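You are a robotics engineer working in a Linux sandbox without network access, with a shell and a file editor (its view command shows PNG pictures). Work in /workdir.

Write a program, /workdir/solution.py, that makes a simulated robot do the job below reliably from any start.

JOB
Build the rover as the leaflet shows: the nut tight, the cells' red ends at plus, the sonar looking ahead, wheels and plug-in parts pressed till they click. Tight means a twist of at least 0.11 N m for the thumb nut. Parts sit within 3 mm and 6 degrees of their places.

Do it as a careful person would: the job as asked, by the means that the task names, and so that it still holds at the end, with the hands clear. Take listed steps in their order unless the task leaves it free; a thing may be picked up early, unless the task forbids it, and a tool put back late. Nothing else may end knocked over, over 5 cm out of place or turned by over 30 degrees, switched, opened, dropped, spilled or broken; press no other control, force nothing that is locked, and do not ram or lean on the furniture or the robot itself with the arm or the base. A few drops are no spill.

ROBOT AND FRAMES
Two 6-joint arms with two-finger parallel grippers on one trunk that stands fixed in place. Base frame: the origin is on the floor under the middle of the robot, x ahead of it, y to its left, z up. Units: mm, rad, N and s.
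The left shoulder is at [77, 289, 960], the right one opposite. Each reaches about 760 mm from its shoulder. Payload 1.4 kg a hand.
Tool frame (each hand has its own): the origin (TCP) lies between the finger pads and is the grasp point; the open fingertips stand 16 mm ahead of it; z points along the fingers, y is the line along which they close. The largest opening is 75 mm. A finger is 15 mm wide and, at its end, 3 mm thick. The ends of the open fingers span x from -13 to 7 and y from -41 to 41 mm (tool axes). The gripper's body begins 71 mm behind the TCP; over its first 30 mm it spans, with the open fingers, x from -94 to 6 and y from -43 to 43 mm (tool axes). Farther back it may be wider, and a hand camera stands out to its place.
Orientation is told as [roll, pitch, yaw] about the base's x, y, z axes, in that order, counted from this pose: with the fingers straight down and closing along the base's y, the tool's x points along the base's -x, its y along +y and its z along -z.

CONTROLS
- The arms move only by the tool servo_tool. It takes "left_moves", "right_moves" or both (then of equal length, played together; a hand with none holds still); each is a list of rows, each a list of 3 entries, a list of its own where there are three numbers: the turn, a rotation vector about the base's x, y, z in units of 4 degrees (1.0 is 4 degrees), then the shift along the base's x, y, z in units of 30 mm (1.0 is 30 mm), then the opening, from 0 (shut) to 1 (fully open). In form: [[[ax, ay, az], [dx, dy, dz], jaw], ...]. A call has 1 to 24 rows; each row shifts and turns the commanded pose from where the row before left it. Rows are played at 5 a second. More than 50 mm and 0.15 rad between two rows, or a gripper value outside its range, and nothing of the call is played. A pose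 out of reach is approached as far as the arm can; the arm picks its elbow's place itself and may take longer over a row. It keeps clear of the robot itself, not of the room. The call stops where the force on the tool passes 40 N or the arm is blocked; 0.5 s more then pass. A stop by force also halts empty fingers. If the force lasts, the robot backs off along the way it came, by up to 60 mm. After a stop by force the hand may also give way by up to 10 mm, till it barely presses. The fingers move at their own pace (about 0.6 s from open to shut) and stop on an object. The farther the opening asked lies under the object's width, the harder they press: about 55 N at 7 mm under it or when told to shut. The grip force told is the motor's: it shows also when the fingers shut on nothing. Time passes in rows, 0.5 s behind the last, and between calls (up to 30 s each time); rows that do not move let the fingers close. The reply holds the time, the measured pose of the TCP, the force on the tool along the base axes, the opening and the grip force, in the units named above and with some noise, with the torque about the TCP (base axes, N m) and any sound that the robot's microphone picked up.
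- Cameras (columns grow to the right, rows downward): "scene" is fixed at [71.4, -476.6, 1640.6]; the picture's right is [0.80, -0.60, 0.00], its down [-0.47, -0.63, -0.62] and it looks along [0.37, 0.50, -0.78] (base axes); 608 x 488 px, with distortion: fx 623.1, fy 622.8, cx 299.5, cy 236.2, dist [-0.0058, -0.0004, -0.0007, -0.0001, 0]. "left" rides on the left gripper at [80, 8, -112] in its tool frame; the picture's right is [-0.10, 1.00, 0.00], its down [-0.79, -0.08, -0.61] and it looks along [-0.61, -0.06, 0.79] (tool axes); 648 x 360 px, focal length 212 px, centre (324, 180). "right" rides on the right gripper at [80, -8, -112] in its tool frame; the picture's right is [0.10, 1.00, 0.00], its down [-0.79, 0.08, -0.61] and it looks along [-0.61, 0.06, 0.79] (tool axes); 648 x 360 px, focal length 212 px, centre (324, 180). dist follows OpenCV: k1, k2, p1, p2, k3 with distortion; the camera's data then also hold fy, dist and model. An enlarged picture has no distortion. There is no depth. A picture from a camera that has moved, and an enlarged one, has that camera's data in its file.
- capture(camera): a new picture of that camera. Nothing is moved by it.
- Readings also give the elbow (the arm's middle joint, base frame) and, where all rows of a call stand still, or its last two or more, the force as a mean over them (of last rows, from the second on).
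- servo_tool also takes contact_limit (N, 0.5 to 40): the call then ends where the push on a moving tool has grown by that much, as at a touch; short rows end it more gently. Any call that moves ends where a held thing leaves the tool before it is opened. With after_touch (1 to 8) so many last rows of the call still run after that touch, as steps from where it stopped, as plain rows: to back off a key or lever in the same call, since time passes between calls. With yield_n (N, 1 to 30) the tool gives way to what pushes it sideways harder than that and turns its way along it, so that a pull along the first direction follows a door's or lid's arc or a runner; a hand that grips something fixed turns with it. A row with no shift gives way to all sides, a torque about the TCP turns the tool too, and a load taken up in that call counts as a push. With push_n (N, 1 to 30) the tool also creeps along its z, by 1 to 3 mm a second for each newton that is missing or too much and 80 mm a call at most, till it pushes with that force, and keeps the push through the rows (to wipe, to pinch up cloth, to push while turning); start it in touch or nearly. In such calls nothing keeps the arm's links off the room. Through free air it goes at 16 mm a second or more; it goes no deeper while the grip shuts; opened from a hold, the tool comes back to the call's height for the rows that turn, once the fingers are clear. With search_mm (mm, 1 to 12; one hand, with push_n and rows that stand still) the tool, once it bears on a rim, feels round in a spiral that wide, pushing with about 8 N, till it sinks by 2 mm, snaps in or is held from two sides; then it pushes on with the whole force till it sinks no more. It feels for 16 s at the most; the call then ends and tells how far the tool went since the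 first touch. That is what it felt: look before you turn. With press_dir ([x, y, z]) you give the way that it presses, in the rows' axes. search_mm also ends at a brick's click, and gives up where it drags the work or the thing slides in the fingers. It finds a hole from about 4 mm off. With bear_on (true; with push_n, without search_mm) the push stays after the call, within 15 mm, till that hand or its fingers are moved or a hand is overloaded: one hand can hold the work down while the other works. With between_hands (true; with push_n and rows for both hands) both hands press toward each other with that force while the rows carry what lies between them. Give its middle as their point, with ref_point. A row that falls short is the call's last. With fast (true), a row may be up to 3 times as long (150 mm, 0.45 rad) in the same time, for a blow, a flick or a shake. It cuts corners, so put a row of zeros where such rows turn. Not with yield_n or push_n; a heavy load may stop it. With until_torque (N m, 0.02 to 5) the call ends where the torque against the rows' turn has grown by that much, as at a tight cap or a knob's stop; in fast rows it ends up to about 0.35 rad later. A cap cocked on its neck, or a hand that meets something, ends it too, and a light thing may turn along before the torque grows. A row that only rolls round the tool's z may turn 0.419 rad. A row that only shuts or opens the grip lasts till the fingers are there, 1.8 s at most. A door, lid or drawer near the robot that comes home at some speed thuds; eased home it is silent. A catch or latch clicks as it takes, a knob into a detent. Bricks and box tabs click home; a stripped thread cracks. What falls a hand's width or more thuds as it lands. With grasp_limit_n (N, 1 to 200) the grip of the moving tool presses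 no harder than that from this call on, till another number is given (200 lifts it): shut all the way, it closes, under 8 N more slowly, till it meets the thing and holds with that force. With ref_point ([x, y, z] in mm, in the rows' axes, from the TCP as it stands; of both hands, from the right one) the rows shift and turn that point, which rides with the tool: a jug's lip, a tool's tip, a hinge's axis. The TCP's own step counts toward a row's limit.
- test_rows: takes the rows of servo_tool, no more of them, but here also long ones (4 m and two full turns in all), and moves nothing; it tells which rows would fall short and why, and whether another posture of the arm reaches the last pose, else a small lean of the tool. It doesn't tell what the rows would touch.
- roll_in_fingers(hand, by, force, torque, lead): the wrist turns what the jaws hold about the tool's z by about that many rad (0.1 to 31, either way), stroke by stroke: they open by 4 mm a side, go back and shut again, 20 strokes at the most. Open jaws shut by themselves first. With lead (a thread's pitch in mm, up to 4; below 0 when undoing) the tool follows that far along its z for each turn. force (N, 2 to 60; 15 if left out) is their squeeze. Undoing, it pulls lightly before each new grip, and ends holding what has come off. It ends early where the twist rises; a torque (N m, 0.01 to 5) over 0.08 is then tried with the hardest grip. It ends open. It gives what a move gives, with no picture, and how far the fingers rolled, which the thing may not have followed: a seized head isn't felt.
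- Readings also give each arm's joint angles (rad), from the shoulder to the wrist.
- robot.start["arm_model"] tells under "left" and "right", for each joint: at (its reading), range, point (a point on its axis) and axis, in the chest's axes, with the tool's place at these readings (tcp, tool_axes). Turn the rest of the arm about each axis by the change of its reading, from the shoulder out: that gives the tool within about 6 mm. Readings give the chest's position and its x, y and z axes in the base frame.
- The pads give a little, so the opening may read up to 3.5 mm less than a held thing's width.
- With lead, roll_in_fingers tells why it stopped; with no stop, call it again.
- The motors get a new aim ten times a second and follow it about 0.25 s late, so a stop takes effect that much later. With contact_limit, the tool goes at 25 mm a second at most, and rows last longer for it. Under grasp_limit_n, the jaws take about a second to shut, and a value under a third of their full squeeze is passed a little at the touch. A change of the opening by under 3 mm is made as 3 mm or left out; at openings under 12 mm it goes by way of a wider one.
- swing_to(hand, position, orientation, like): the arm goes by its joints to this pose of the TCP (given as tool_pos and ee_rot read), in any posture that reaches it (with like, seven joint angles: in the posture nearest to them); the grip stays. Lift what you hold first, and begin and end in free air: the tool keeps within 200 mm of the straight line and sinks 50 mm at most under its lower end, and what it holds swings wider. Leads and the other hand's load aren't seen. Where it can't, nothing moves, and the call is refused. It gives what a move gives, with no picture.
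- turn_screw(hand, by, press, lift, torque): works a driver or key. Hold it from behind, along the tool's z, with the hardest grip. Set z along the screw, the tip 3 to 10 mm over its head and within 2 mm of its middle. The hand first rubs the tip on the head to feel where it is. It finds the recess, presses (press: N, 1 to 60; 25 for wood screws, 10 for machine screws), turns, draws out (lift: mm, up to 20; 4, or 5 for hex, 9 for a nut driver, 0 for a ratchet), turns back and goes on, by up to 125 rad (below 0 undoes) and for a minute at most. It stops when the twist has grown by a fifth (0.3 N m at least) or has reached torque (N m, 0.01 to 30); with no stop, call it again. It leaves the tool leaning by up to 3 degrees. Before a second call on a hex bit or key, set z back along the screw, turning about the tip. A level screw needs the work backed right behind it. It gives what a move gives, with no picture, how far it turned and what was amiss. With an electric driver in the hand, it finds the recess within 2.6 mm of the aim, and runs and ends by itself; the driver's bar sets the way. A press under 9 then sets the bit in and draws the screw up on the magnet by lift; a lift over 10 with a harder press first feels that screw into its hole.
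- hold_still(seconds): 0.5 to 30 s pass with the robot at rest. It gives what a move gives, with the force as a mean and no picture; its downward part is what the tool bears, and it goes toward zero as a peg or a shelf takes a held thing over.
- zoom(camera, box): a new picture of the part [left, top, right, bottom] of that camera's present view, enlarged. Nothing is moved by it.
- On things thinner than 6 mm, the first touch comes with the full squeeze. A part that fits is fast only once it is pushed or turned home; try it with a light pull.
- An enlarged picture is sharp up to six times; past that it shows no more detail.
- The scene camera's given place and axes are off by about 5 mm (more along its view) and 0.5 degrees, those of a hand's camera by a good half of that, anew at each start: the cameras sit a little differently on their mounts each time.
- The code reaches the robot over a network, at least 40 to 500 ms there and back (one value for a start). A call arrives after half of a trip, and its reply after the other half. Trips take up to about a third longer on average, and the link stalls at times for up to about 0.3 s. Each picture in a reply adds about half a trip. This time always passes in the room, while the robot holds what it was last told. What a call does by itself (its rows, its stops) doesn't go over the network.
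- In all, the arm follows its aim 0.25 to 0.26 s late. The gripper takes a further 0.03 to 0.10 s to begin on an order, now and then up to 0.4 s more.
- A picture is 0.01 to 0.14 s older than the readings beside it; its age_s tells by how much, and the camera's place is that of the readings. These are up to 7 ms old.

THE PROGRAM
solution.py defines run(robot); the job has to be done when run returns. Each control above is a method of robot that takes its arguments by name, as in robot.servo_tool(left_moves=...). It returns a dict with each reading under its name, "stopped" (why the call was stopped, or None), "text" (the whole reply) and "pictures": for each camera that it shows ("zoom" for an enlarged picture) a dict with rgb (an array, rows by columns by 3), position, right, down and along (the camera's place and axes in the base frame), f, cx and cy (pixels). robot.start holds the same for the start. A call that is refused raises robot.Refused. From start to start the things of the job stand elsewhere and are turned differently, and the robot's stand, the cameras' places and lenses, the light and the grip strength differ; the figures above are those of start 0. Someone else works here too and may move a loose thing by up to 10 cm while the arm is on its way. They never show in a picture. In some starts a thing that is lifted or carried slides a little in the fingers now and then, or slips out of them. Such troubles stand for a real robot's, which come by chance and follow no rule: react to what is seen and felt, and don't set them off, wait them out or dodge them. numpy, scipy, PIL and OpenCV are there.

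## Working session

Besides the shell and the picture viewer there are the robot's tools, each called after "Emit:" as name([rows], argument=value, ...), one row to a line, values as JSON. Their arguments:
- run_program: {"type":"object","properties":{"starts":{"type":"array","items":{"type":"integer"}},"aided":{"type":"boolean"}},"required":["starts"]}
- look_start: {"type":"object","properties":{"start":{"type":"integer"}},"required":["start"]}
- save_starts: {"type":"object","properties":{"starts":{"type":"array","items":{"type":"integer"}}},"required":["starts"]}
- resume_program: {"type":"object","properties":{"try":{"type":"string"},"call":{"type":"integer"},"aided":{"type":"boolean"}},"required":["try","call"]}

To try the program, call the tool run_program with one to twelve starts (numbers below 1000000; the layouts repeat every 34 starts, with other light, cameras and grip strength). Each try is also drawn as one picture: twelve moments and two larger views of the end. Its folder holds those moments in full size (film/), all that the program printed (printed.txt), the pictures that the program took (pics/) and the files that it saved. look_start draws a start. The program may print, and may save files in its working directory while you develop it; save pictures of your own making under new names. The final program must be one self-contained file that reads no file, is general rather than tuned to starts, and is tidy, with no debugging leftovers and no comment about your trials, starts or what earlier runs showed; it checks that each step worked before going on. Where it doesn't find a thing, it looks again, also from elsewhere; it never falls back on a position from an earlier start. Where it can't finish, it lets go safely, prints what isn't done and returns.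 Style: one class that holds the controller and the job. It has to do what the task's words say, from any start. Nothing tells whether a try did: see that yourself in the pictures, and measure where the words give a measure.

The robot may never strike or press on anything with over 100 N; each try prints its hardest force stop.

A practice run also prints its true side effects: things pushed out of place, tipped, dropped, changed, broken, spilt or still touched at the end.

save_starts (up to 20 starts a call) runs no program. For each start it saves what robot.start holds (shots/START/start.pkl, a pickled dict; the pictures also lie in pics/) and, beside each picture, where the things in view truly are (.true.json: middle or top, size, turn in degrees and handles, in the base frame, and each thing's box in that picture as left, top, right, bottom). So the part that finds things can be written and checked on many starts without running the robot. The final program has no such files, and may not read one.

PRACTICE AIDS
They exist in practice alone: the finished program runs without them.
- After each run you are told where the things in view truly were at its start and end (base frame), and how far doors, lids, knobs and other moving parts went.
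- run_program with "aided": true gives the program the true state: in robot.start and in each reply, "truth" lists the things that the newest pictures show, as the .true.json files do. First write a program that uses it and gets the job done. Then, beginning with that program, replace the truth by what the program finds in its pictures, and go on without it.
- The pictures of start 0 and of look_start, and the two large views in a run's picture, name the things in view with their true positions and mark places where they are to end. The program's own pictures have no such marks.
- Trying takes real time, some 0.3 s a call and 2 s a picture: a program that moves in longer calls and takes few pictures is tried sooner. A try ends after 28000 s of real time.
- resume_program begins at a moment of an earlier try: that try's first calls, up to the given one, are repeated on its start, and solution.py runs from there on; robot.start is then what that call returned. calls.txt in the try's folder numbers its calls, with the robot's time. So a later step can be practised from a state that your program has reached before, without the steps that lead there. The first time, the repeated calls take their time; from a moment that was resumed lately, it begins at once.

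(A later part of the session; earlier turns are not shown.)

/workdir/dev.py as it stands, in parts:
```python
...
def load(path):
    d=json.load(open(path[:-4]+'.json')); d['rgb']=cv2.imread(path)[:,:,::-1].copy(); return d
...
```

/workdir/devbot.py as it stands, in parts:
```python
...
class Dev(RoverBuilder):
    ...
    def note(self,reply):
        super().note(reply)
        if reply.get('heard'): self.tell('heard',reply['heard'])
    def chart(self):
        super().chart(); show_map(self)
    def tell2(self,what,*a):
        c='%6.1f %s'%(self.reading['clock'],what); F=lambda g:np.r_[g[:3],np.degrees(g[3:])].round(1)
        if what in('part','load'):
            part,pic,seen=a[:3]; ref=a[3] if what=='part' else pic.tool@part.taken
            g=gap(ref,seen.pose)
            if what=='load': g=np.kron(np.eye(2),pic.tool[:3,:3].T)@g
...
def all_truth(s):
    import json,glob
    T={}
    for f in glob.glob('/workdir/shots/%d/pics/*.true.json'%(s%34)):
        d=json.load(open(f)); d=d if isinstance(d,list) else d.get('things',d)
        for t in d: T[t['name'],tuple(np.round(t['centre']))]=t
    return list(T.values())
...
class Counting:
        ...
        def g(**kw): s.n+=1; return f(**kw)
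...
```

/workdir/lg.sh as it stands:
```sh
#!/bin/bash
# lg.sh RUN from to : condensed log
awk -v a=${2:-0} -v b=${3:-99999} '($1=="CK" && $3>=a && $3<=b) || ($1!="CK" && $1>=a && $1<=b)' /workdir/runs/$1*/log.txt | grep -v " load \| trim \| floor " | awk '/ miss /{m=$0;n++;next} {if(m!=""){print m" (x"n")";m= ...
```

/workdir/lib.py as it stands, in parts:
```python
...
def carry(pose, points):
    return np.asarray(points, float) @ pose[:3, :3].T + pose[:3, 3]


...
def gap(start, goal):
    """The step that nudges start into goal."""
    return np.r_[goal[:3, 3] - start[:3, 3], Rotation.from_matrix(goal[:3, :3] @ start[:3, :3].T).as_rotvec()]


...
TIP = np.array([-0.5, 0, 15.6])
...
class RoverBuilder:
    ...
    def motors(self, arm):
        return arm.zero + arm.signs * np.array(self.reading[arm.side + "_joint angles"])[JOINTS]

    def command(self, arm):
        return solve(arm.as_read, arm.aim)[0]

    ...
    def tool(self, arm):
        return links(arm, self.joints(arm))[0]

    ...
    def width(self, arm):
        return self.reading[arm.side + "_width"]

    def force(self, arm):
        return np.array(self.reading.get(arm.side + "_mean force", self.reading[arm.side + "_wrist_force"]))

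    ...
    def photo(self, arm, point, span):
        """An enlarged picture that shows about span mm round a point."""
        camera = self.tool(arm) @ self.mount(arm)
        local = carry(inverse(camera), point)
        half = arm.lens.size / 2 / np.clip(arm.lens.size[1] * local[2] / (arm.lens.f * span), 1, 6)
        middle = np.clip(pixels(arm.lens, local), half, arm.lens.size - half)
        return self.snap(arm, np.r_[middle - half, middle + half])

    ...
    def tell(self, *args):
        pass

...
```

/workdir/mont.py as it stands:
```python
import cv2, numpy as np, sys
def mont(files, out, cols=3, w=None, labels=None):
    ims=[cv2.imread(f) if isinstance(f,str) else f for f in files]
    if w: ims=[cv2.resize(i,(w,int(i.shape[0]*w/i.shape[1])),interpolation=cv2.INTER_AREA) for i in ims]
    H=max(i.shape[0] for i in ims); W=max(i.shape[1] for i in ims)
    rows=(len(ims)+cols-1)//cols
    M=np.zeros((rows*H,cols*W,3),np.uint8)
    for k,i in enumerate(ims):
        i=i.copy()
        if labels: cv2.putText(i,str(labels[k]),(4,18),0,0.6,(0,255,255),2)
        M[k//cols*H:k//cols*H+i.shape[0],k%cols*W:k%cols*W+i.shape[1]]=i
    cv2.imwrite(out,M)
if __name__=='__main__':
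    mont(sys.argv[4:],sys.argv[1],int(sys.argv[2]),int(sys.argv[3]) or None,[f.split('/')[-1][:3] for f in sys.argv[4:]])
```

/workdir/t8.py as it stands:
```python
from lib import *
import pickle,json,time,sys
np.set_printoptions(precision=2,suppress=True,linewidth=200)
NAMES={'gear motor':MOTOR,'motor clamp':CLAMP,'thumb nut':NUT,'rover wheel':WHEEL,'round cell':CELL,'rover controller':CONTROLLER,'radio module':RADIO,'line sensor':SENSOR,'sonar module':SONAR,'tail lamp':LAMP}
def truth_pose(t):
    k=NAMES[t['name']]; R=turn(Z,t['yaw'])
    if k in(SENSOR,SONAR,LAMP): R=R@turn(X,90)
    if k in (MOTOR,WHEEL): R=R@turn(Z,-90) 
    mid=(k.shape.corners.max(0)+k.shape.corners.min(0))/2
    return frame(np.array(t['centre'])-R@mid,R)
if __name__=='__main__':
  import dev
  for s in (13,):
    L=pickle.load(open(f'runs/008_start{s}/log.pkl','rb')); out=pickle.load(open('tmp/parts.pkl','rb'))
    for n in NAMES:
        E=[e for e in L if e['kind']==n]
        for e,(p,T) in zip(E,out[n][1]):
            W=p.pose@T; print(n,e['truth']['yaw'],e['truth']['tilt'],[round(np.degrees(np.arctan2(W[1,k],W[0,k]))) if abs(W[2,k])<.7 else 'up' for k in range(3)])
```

```bash
cd /workdir; grep -c . runs/061_start1/log.txt; grep "^CK" runs/061_start1/log.txt | tr '\n' ';'; echo; ./lg.sh 061 1330 1700
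```

```text
544
CK 0 0 find the parts;CK 97 141 bring the chassis within reach;CK 152 245 mount the gear motor;CK 185 304 mount the gear motor;CK 220 366 mount the motor clamp;CK 245 410 mount the thumb nut;CK 282 474 tighten the thumb nut;CK 475 945 mount the wheel;CK 519 1019 mount the wheel;CK 575 1099 press the wheels home;CK 615 1180 mount the cell;CK 646 1236 mount the cell;CK 679 1292 mount the controller;CK 714 1357 mount the radio;CK 752 1426 mount the line sensor;CK 815 1535 mount the line sensor;CK 920 1731 find the line sensor;CK 928 1736 mount the line sensor;CK 935 1758 mount the line sensor;CK 939 1770 mount the line sensor;CK 943 1782 mount the line sensor;CK 947 1794 mount the line sensor;
1341.0 miss [-0.1 0.3 -4. -1.3 -0.6 -0.8] (x3)
1341.0 force [-1.4 -2.5 5.1] [379.4 106.56]
1347.1 bear 13 [11]
1348.8 bear 16 [14]
1350.5 heard snap
1350.5 bear 19 [18]
CK 714 1357 mount the radio
1356.7 plan radio left SEAT [0. 0.] 18.0
1371.6 part radio 0.86 396 [0.1 -0.4 -0.1 0.1 0.1 0.4] sw -0.03
1377.9 part radio 0.75 396 [-0.9 -0.7 -0.2 0.4 0. -0.3] sw -0.09
1380.6 grip 18.0 17.1 [-1. 0. -0.2 -0. 0.1 0. ]
1409.6 miss [0.4 0.2 -0.4 -0.5 0.3 -0.4] (x8)
1416.3 heard snap
1416.3 miss [-0.1 -0.4 -4.5 -1. 0.9 -0.2] (x1)
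1416.3 force [-0.4 0.1 5.1] [379.46 106.37]
CK 752 1426 mount the line sensor
1431.4 part line sensor 0.84 357 [-1.8 -1.8 0.3 0. -0. 0. ] sw 0.00
1431.4 ends [-72.1 0. ]
1431.4 plan line sensor left [343. -31.] [48. 42.] 14.0
1435.4 part line sensor 0.91 357 [-0.6 0.2 0.1 0. 0. -0. ] sw -0.01
1441.8 part line sensor 0.89 316 [0.5 -0.3 0.8 -0.1 -0. -0.2] sw -0.01
1444.6 grip 14.0 12.9 [-0.6 0. 0.4 0. -0.3 0. ]
1470.2 part line sensor 0.65 303 [5.7 6.1 -0.1 -0.3 0. -5.8] sw -0.05
1470.2 plan line sensor left SEAT [0. 0.] 14.0
1476.9 part line sensor 0.92 357 [-0.2 -1.1 -0.1 -0. 0. -0.3] sw -0.02
1485.8 part line sensor 0.91 357 [-0.3 0.1 -0.3 -0. -0. -0.2] sw -0.04
1488.6 grip 14.0 12.9 [-0.5 0. 0.3 -0. 0. 0. ]
1518.1 miss [-0.2 0. -6.2 -0.5 3.3 1. ] (x8)
1518.1 force [-0.3 1.4 4.5] [379.47 108.08]
1524.2 bear 13 [11]
1525.8 bear 16 [13]
1527.5 bear 19 [15]
1529.2 heard snap
1529.2 bear 22 [18]
CK 815 1535 mount the line sensor
1541.8 part line sensor 0.81 362 [-1.7 -0.8 1.3 -0.2 -0.1 0.1] sw 0.04
1541.8 ends [17.4 0. ]
1541.8 plan line sensor left [343. -31.] [0. 0.] 14.0
1547.9 part line sensor 0.91 363 [-0.7 -0.1 0.3 -0. -0.1 0.1] sw -0.01
1554.4 part line sensor 0.73 357 [-1.2 -0.2 -0.2 -0.3 0.2 -0. ] sw -0.03
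1557.2 grip 14.0 12.9 [0.9 0. 0.4 -0. 0.2 0. ]
1583.2 part line sensor 0.91 357 [2. -1.1 0. 0.1 -0.2 0.6] sw -0.03
1583.2 plan line sensor right [343. -31.] [48. 42.] 14.0
1596.3 part line sensor 0.90 357 [1.2 2. 0.4 0.2 -0.1 0.3] sw -0.06
1602.6 part line sensor 0.64 319 [0.9 0.1 0.1 -0. 0. -0.5] sw -0.06
1608.0 grip 14.0 13.2 [-0.8 0. 0.2 0. 0.2 0. ]
1631.8 part line sensor 0.79 267 [-0. -0.5 -0.2 -0. -0.3 -0.2] sw -0.04
1631.8 plan line sensor left SEAT [0. 0.] 14.0
1643.9 part line sensor 0.93 354 [0. 1.5 -0.2 -0. 0. 0.7] sw -0.06
1650.3 part line sensor 0.90 363 [-1. -1.1 -0.2 -0. -0.1 -0.7] sw -0.04
1655.2 grip 14.0 12.9 [0.5 0. 0. -0. 0. 0. ]
1684.4 miss [0.5 0.1 -6.1 -1.6 2.4 1.2] (x7)
1684.4 force [-0.4 0.5 2.4] [376.86 111.9 ]
1690.3 bear 13 [9]
1692.0 bear 16 [13]
1693.7 bear 19 [14]
1695.3 bear 22 [16]
1696.9 bear 25 [20]
1698.6 bear 28 [22]
```

View /workdir/runs/061_start1/film.png

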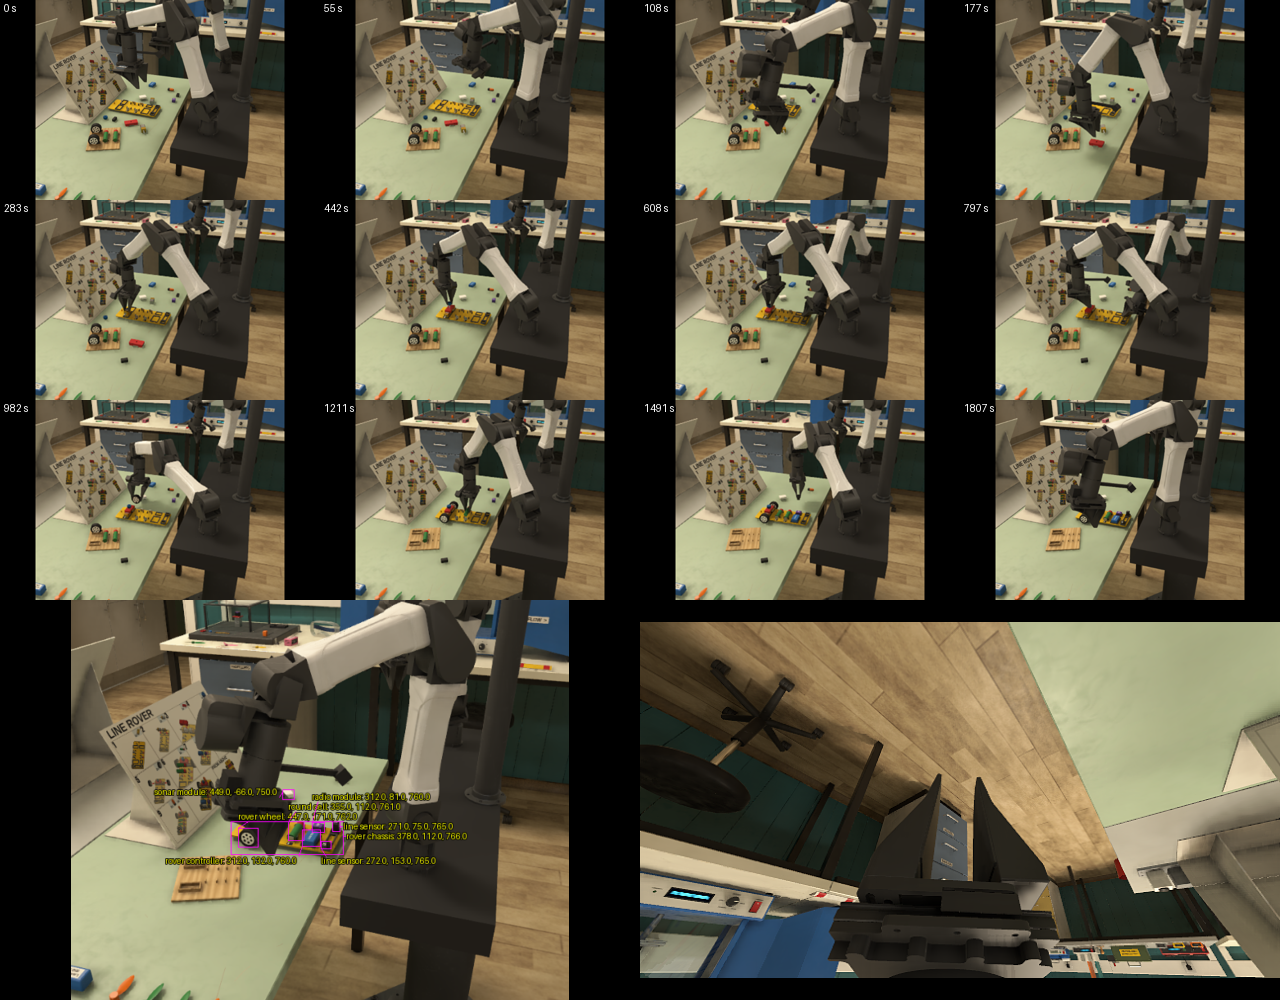

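```bash
cd /workdir; ./lg.sh 061 1698 1810; ls runs/061_start1/v17*; python3 mont.py tmp/m.png 3 430 runs/061_start1/v17[0-4]*.jpg;  ./lg.sh 061 474 950 | awk '{printf "%s | ", $0} END{print ""}' | sed 's/inspect thumb nut//g' | cut -c1-3000
```

```text
1698.6 bear 28 [22]
1700.3 bear 31 [23]
1702.0 bear 34 [23]
1703.6 bear 37 [23]
1705.2 bear 40 [23]
1706.8 bear 43 [23]
1712.8 inspect line sensor 0.60 253 [1.5 -0.9 -5.3 2.6 5. 0. ] loose [1.1 -2.6 -0.9] sw 0.04 d 206
1718.8 inspect line sensor 0.68 248 [1.1 1.1 -5.9 -2.3 3.2 -0.2] loose [0.2 3.4 -0.7] sw 0.05 d 215
1724.0 inspect line sensor 0.10 323 [-1.8 -1.1 3.5 2. -1.6 -1.2] loose [-3. 0.5 0.9] sw 0.00 d 179
1724.0 recover
CK 920 1731 find the line sensor
1735.5 clue line sensor 0.13 [595. 84. 750.] [0. 1. -0.]
1735.5 clue line sensor 0.16 [596. 79. 755.] [0. 0. 1.]
1735.5 clue line sensor 0.13 [600. 193. 749.] [-0. 1. 0.]
1735.5 clue line sensor 0.16 [593. 189. 756.] [-0. -0. 1.]
1735.5 clue line sensor 0.79 [433. 94. 771.] [-0.14 0.97 0.21]
CK 928 1736 mount the line sensor
1745.8 part line sensor 0.38 201 [1.9 8.3 2.5 -5.2 1.5 0.2] sw 0.01
1745.8 ends [-20.2 0. ]
1745.8 recover
CK 935 1758 mount the line sensor
1758.5 recover
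CK 939 1770 mount the line sensor
1770.1 recover
CK 943 1782 mount the line sensor
1782.5 recover
CK 947 1794 mount the line sensor
runs/061_start1/v1712_inspect.jpg
runs/061_start1/v1718_inspect.jpg
runs/061_start1/v1724_inspect.jpg
runs/061_start1/v1735_line_sensor_0.13.jpg
runs/061_start1/v1735_line_sensor_0.16.jpg
runs/061_start1/v1735_line_sensor_0.79.jpg
runs/061_start1/v1745_part.jpg
CK 282 474 tighten the thumb nut |  510.5  0.95 177 [-0.7 0.4 3.2 0.4 0.1 0.1] loose [-1. 0.6 2.5] sw 0.02 d 171 |  531.7 twist False 15 0.05 18.9  |  543.4  0.95 178 [-0.5 0.3 3.3 0. 0.1 -0.3] loose [-0.8 0.5 2.9] sw 0.02 d 148 |  555.7 twist False 15 0.06 19.2  |  567.3  0.95 178 [-0.5 0.3 3. 0.2 -0. 0.1] loose [-0.7 0.5 2.5] sw 0.02 d 148 |  579.5 twist False 15 0.06 19.2  |  591.2  0.95 177 [-0.6 0.2 2.8 0.2 0.5 -0.4] loose [-0.8 0.4 2.3] sw -0.00 d 149 |  607.8 twist False 15 0.06 18.9  |  619.6  0.95 178 [-0.5 0.3 2.3 0.2 0.2 0.4] loose [-0.7 0.6 1.8] sw 0.03 d 149 |  631.9 twist False 15 0.04 19.2  |  643.8  0.94 178 [-0.4 0.2 2.2 0.3 0.1 0.2] loose [-0.6 0.4 1.8] sw -0.00 d 149 |  656.4 twist False 15 0.05 19.2  |  668.1  0.95 178 [-0.5 0.3 1.7 0.2 0.3 0.1] loose [-0.7 0.5 1.3] sw 0.01 d 149 |  680.4 twist False 15 0.05 18.9  |  692.0  0.95 178 [-0.6 0.3 1.3 0.2 0.4 0.3] loose [-0.8 0.6 0.8] sw 0.03 d 150 |  704.5 twist False 15 0.03 19.2  |  716.2  0.95 178 [-0.4 0.2 1.3 0.1 0.3 -0.4] loose [-0.6 0.3 0.9] sw -0.01 d 150 |  728.8 twist False 15 0.03 19.2  |  740.5  0.94 178 [-0.5 0.2 0.9 0.1 0.4 0.2] loose [-0.8 0.5 0.3] sw -0.00 d 151 |  752.9 twist False 15 0.08 18.9  |  764.4  0.95 177 [-0.4 0.2 0.6 0.1 0.3 -0.5] loose [-0.6 0.4 0.2] sw -0.01 d 151 |  776.7 twist False 15 0.07 19.2  |  788.3  0.95 178 [-0.4 0.2 0.2 0.3 0.2 -0. ] loose [-0.7 0.5 -0.3] sw -0.01 d 150 |  816.3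 twist True 15 0.08 18.6  |  827.9  0.94 178 [-0.5 0.2 -0.1 0.3 0.2 -0.1] loose [-0.7 0.5 -0.7] sw 0.00 d 153 |  858.0 twist True 15 0.07 18.3  |  869.8  0.95 178 [-0.5 0.2 -0.5 0.2 0.5 0.1] loose [-0.7 0.4 -0.9] sw 0.00 d 151 |  898.1 twist True 15 0.06 18.6  |  910.0  0.94 177 [-0.5 0.2 -0.8 0.2 0.3 -0.1] loose [-0.7 0.5 -1.2] sw 0.01 d 152 |  929.9 twist True 9 0.31 18.6  |  944.9  0.91 178 [-0.6 0.4 -1.8 0.5 0.7 -0. ] loose [-1.1 0.9 -3.3] sw 0.10 d 193 | CK 475 945 mount the wheel |  944.9 plan wheel left SEAT [6. 6.] 43.0 | 
```

View /workdir/tmp/m.png

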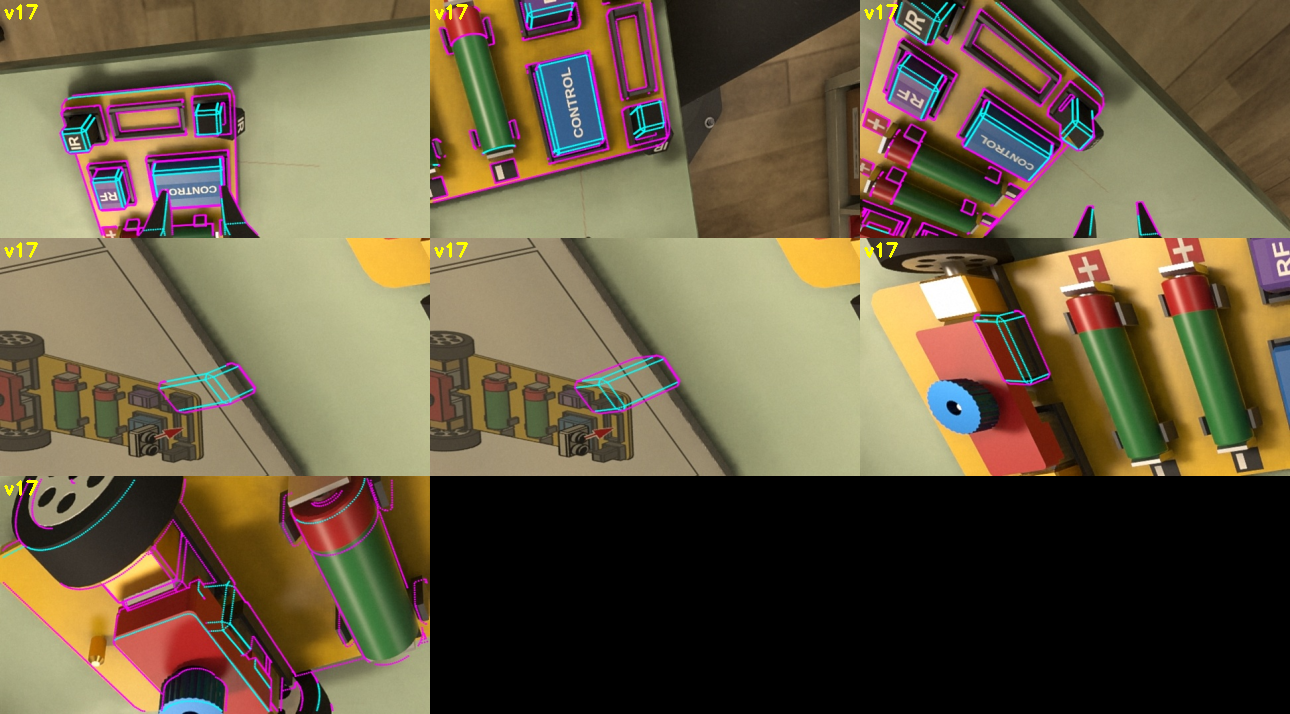

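```bash
cd /workdir; ls runs/061_start1 | grep -v "^v\|^ck" ; grep -n " 169[0-9]\| 170[0-9]" runs/061_start1/calls.txt | cut -c1-260 | head -20; ls runs/061_start1/film runs/061_start1/pics | head -20
```

```text
calls.txt
film
film.png
log.txt
map.png
pics
printed.txt
solution.py
896:896 1690.3 s servo_tool
897:897 1692.0 s servo_tool
898:898 1693.7 s servo_tool
899:899 1695.3 s servo_tool
900:900 1696.9 s servo_tool
901:901 1698.6 s servo_tool
902:902 1700.3 s servo_tool
903:903 1702.0 s servo_tool
904:904 1703.6 s servo_tool
905:905 1705.2 s servo_tool
906:906 1706.8 s servo_tool
907:907 1709.1 s servo_tool
runs/061_start1/film:
00_0s.png
01_55s.png
02_108s.png
03_177s.png
04_283s.png
05_442s.png
06_608s.png
07_797s.png
08_982s.png
09_1211s.png
10_1491s.png
11_1807s.png

runs/061_start1/pics:
000_left.json
000_left.png
000_right.json
000_right.png
000_scene.json
```

```bash
cd /workdir
python3 - <<'E'
s=open('/workdir/devbot.py').read()
s=s.replace("""        if reply.get('heard'): self.tell('heard',reply['heard'])
""","""        if reply.get('heard'): self.tell('heard',reply['heard'])
        with open('trace.pkl','ab') as f:
            pickle.dump((reply['clock'],self.chassis.astype('f'),{a.side:(self.tool(a).astype('f'),(self.command(a)-self.motors(a)).astype('f'),self.force(a),reply[a.side+'_moment'],self.width(a),self.motors(a).astype('f')) for a in self.arms}),f)
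    def bear(self,pushes,start,end):
        super().bear(pushes,start,end)
        a=pushes[0].arm
        if end>20: self.photo(a,self.tool(a)[:3,3],110)
""")
open('/workdir/devbot.py','w').write(s)
E
cat > tr.py <<'E'
import sys,pickle,glob,numpy as np
from lib import *
np.set_printoptions(precision=1,suppress=True,linewidth=200)
f=open(glob.glob('runs/%s*/trace.pkl'%sys.argv[1])[0],'rb'); a,b=map(float,sys.argv[2:4]); first={}; last=None
while True:
    try: t,ch,d=pickle.load(f)
    except EOFError: break
    if a<=t<=b:
        for s in (['left','right'] if len(sys.argv)<5 else [{'l':'left','r':'right'}[sys.argv[4]]]):
            T,lead,F,M,w,q=d[s]; first.setdefault(s,T); g=gap(first[s],T)
            line=' '.join(map(str,[s[0],carry(T,TIP),np.degrees(g[3:]),'lead',(1e3*lead).round().astype(int),'F',F.round().astype(int),'w',w]))
            if line!=last: print('%.1f'%t,' '.join(line.split()).replace('[ ','['))
            last=line
E
cat > t30.py <<'E'
from devbot import *
import pickle,sys
class R:
    start=pickle.load(open('shots/0/start.pkl','rb'))
b=Dev(R); print([a.root for a in b.arms], b.arms[0].lengths, b.arms[0].limits.round(2), b.arms[0].wrist)
for s in range(34):
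    T=all_truth(s); out=[]
    lf=[t for t in T if t['name']=='leaflet']
    for t in T:
        if t['name'] in NAMES:
            p=np.array(t['centre'][:2]); r=min(np.linalg.norm(p-a.root[:2]) for a in b.arms)
            if r>520: out.append('%s %s %d'%(NAMES[t['name']].name,p.round(),r))
    if out: print(s,out,[(np.round(t['centre'][:2]),t['yaw']) for t in lf])
E
python3 t30.py
```

```text
[array([ 60. , 300.1, 960. ]), array([  60. , -299.9,  960. ])] [264.05 252.18  73.99] [[-3.02  2.58]
 [-1.54  2.06]
 [-0.21  2.81]
 [-1.3   1.78]
 [-1.54  1.54]
 [-2.06  2.06]] [ -44.01    0.   -166.35]
0 ['wheel [604. 314.] 544', 'wheel [592. 235.] 535', 'line sensor [ 657. -219.] 602', 'tail lamp [593. -98.] 569'] []
2 ['controller [ 671. -197.] 619'] []
3 ['wheel [642. 471.] 606', 'cell [591. 444.] 550', 'wheel [621. 394.] 568', 'thumb nut [636. 318.] 576', 'tail lamp [606. -53.] 599'] []
4 ['thumb nut [607.  40.] 605', 'tail lamp [ 663. -161.] 618'] []
5 ['thumb nut [563.  54.] 559', 'controller [552. -72.] 542'] []
7 ['line sensor [533.  -4.] 557'] []
8 ['controller [ 599. -439.] 556'] []
10 ['motor clamp [673. 376.] 617', 'controller [521. -44.] 527', 'tail lamp [ 582. -163.] 539'] []
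11 ['motor clamp [682. 367.] 625', 'tail lamp [ 612. -154.] 570'] []
12 ['wheel [581. 329.] 521'] []
14 ['thumb nut [506. -28.] 522', 'sonar [ 631. -325.] 571'] []
19 ['controller [ 582. -172.] 537'] []
20 ['wheel [583. 283.] 523', 'wheel [587. 203.] 535', 'thumb nut [567. 132.] 534'] []
21 ['wheel [582. 292.] 522', 'wheel [595. 213.] 542', 'line sensor [ 695. -335.] 635', 'thumb nut [576. 129.] 543'] []
22 ['thumb nut [557.   7.] 576', 'radio [ 598. -263.] 539'] []
23 ['line sensor [630. 126.] 595', 'thumb nut [609. 177.] 562', 'radio [554. -25.] 565', 'tail lamp [ 621. -174.] 574'] []
24 ['wheel [596. 381.] 542', 'wheel [598. 301.] 538', 'controller [537. -90.] 521'] []
25 ['wheel [595. 318.] 535', 'wheel [597. 238.] 540', 'line sensor [608. -16.] 617', 'controller [ 584. -179.] 537', 'radio [ 636. -299.] 576'] []
26 ['thumb nut [569.  45.] 569'] []
27 ['thumb nut [569. -29.] 576'] []
28 ['thumb nut [531.  -9.] 553'] []
29 ['thumb nut [516.  11.] 539', 'radio [541. -48.] 542'] []
30 ['motor clamp [534. -16.] 552', 'wheel [588. 175.] 542', 'wheel [582.  95.] 560', 'thumb nut [609. -82.] 590', 'tail lamp [ 611. -373.] 555'] []
31 ['line sensor [569. 126.] 537', 'thumb nut [550. -45.] 552'] []
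32 ['motor clamp [595. 349.] 537', 'thumb nut [569. 153.] 529'] []
33 ['wheel [600. 276.] 540', 'wheel [594. 196.] 544', 'line sensor [ 664. -324.] 604', 'thumb nut [604.  98.] 580', 'tail lamp [ 666. -264.] 607'] []
```

```bash
cd /workdir; ls runs | cut -d_ -f1 | uniq -c | awk '$1>3{printf "%s:%s ",$2,$1}'; echo; free -m; OMP_NUM_THREADS=1 /usr/bin/time -f %M python3 t14.py 3 2>&1 | tail -2; python3 -c "
import resource,devbot;print(resource.getrusage(0).ru_maxrss)"; ls pics | wc -l; du -sh runs/061_start1; ls runs/061_start1/pics | wc -l
```

```text
013:8 014:5 
               total        used        free      shared  buff/cache   available
Mem:            3984         322        3458          13         431        3662
Swap:              0           0           0
bash: line 124: /usr/bin/time: No such file or directory
102032
0
278M	runs/061_start1
518
```

```bash
cd /workdir; python3 -c "
import os
from devbot import *
class R: start=pickle.load(open('shots/0/start.pkl','rb'))
b=Dev(R); os.chdir('tmp/tt'); b.note(dict(R.start)); print(os.path.getsize('trace.pkl'))
"; sleep 2; cat tmp/mon.txt; pgrep -f mon.sh
```

```text
880cat: tmp/mon.txt: No such file or directory
```

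```bash
cd /workdir; ls -la mon.sh; which setsid nohup free ps; (nohup bash mon.sh >/tmp/mon.err 2>&1 &) ; sleep 3; cat /tmp/mon.err tmp/mon.txt
```

```text
-rwxr-xr-x 1 agent agent 216 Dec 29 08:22 mon.sh
/bin/nohup
/sbin/free
/sbin/ps
08:22:59 328 0.00 15which: no setsid in (/usr/local/sbin:/usr/local/bin:/usr/sbin:/usr/bin:/sbin:/bin)
```

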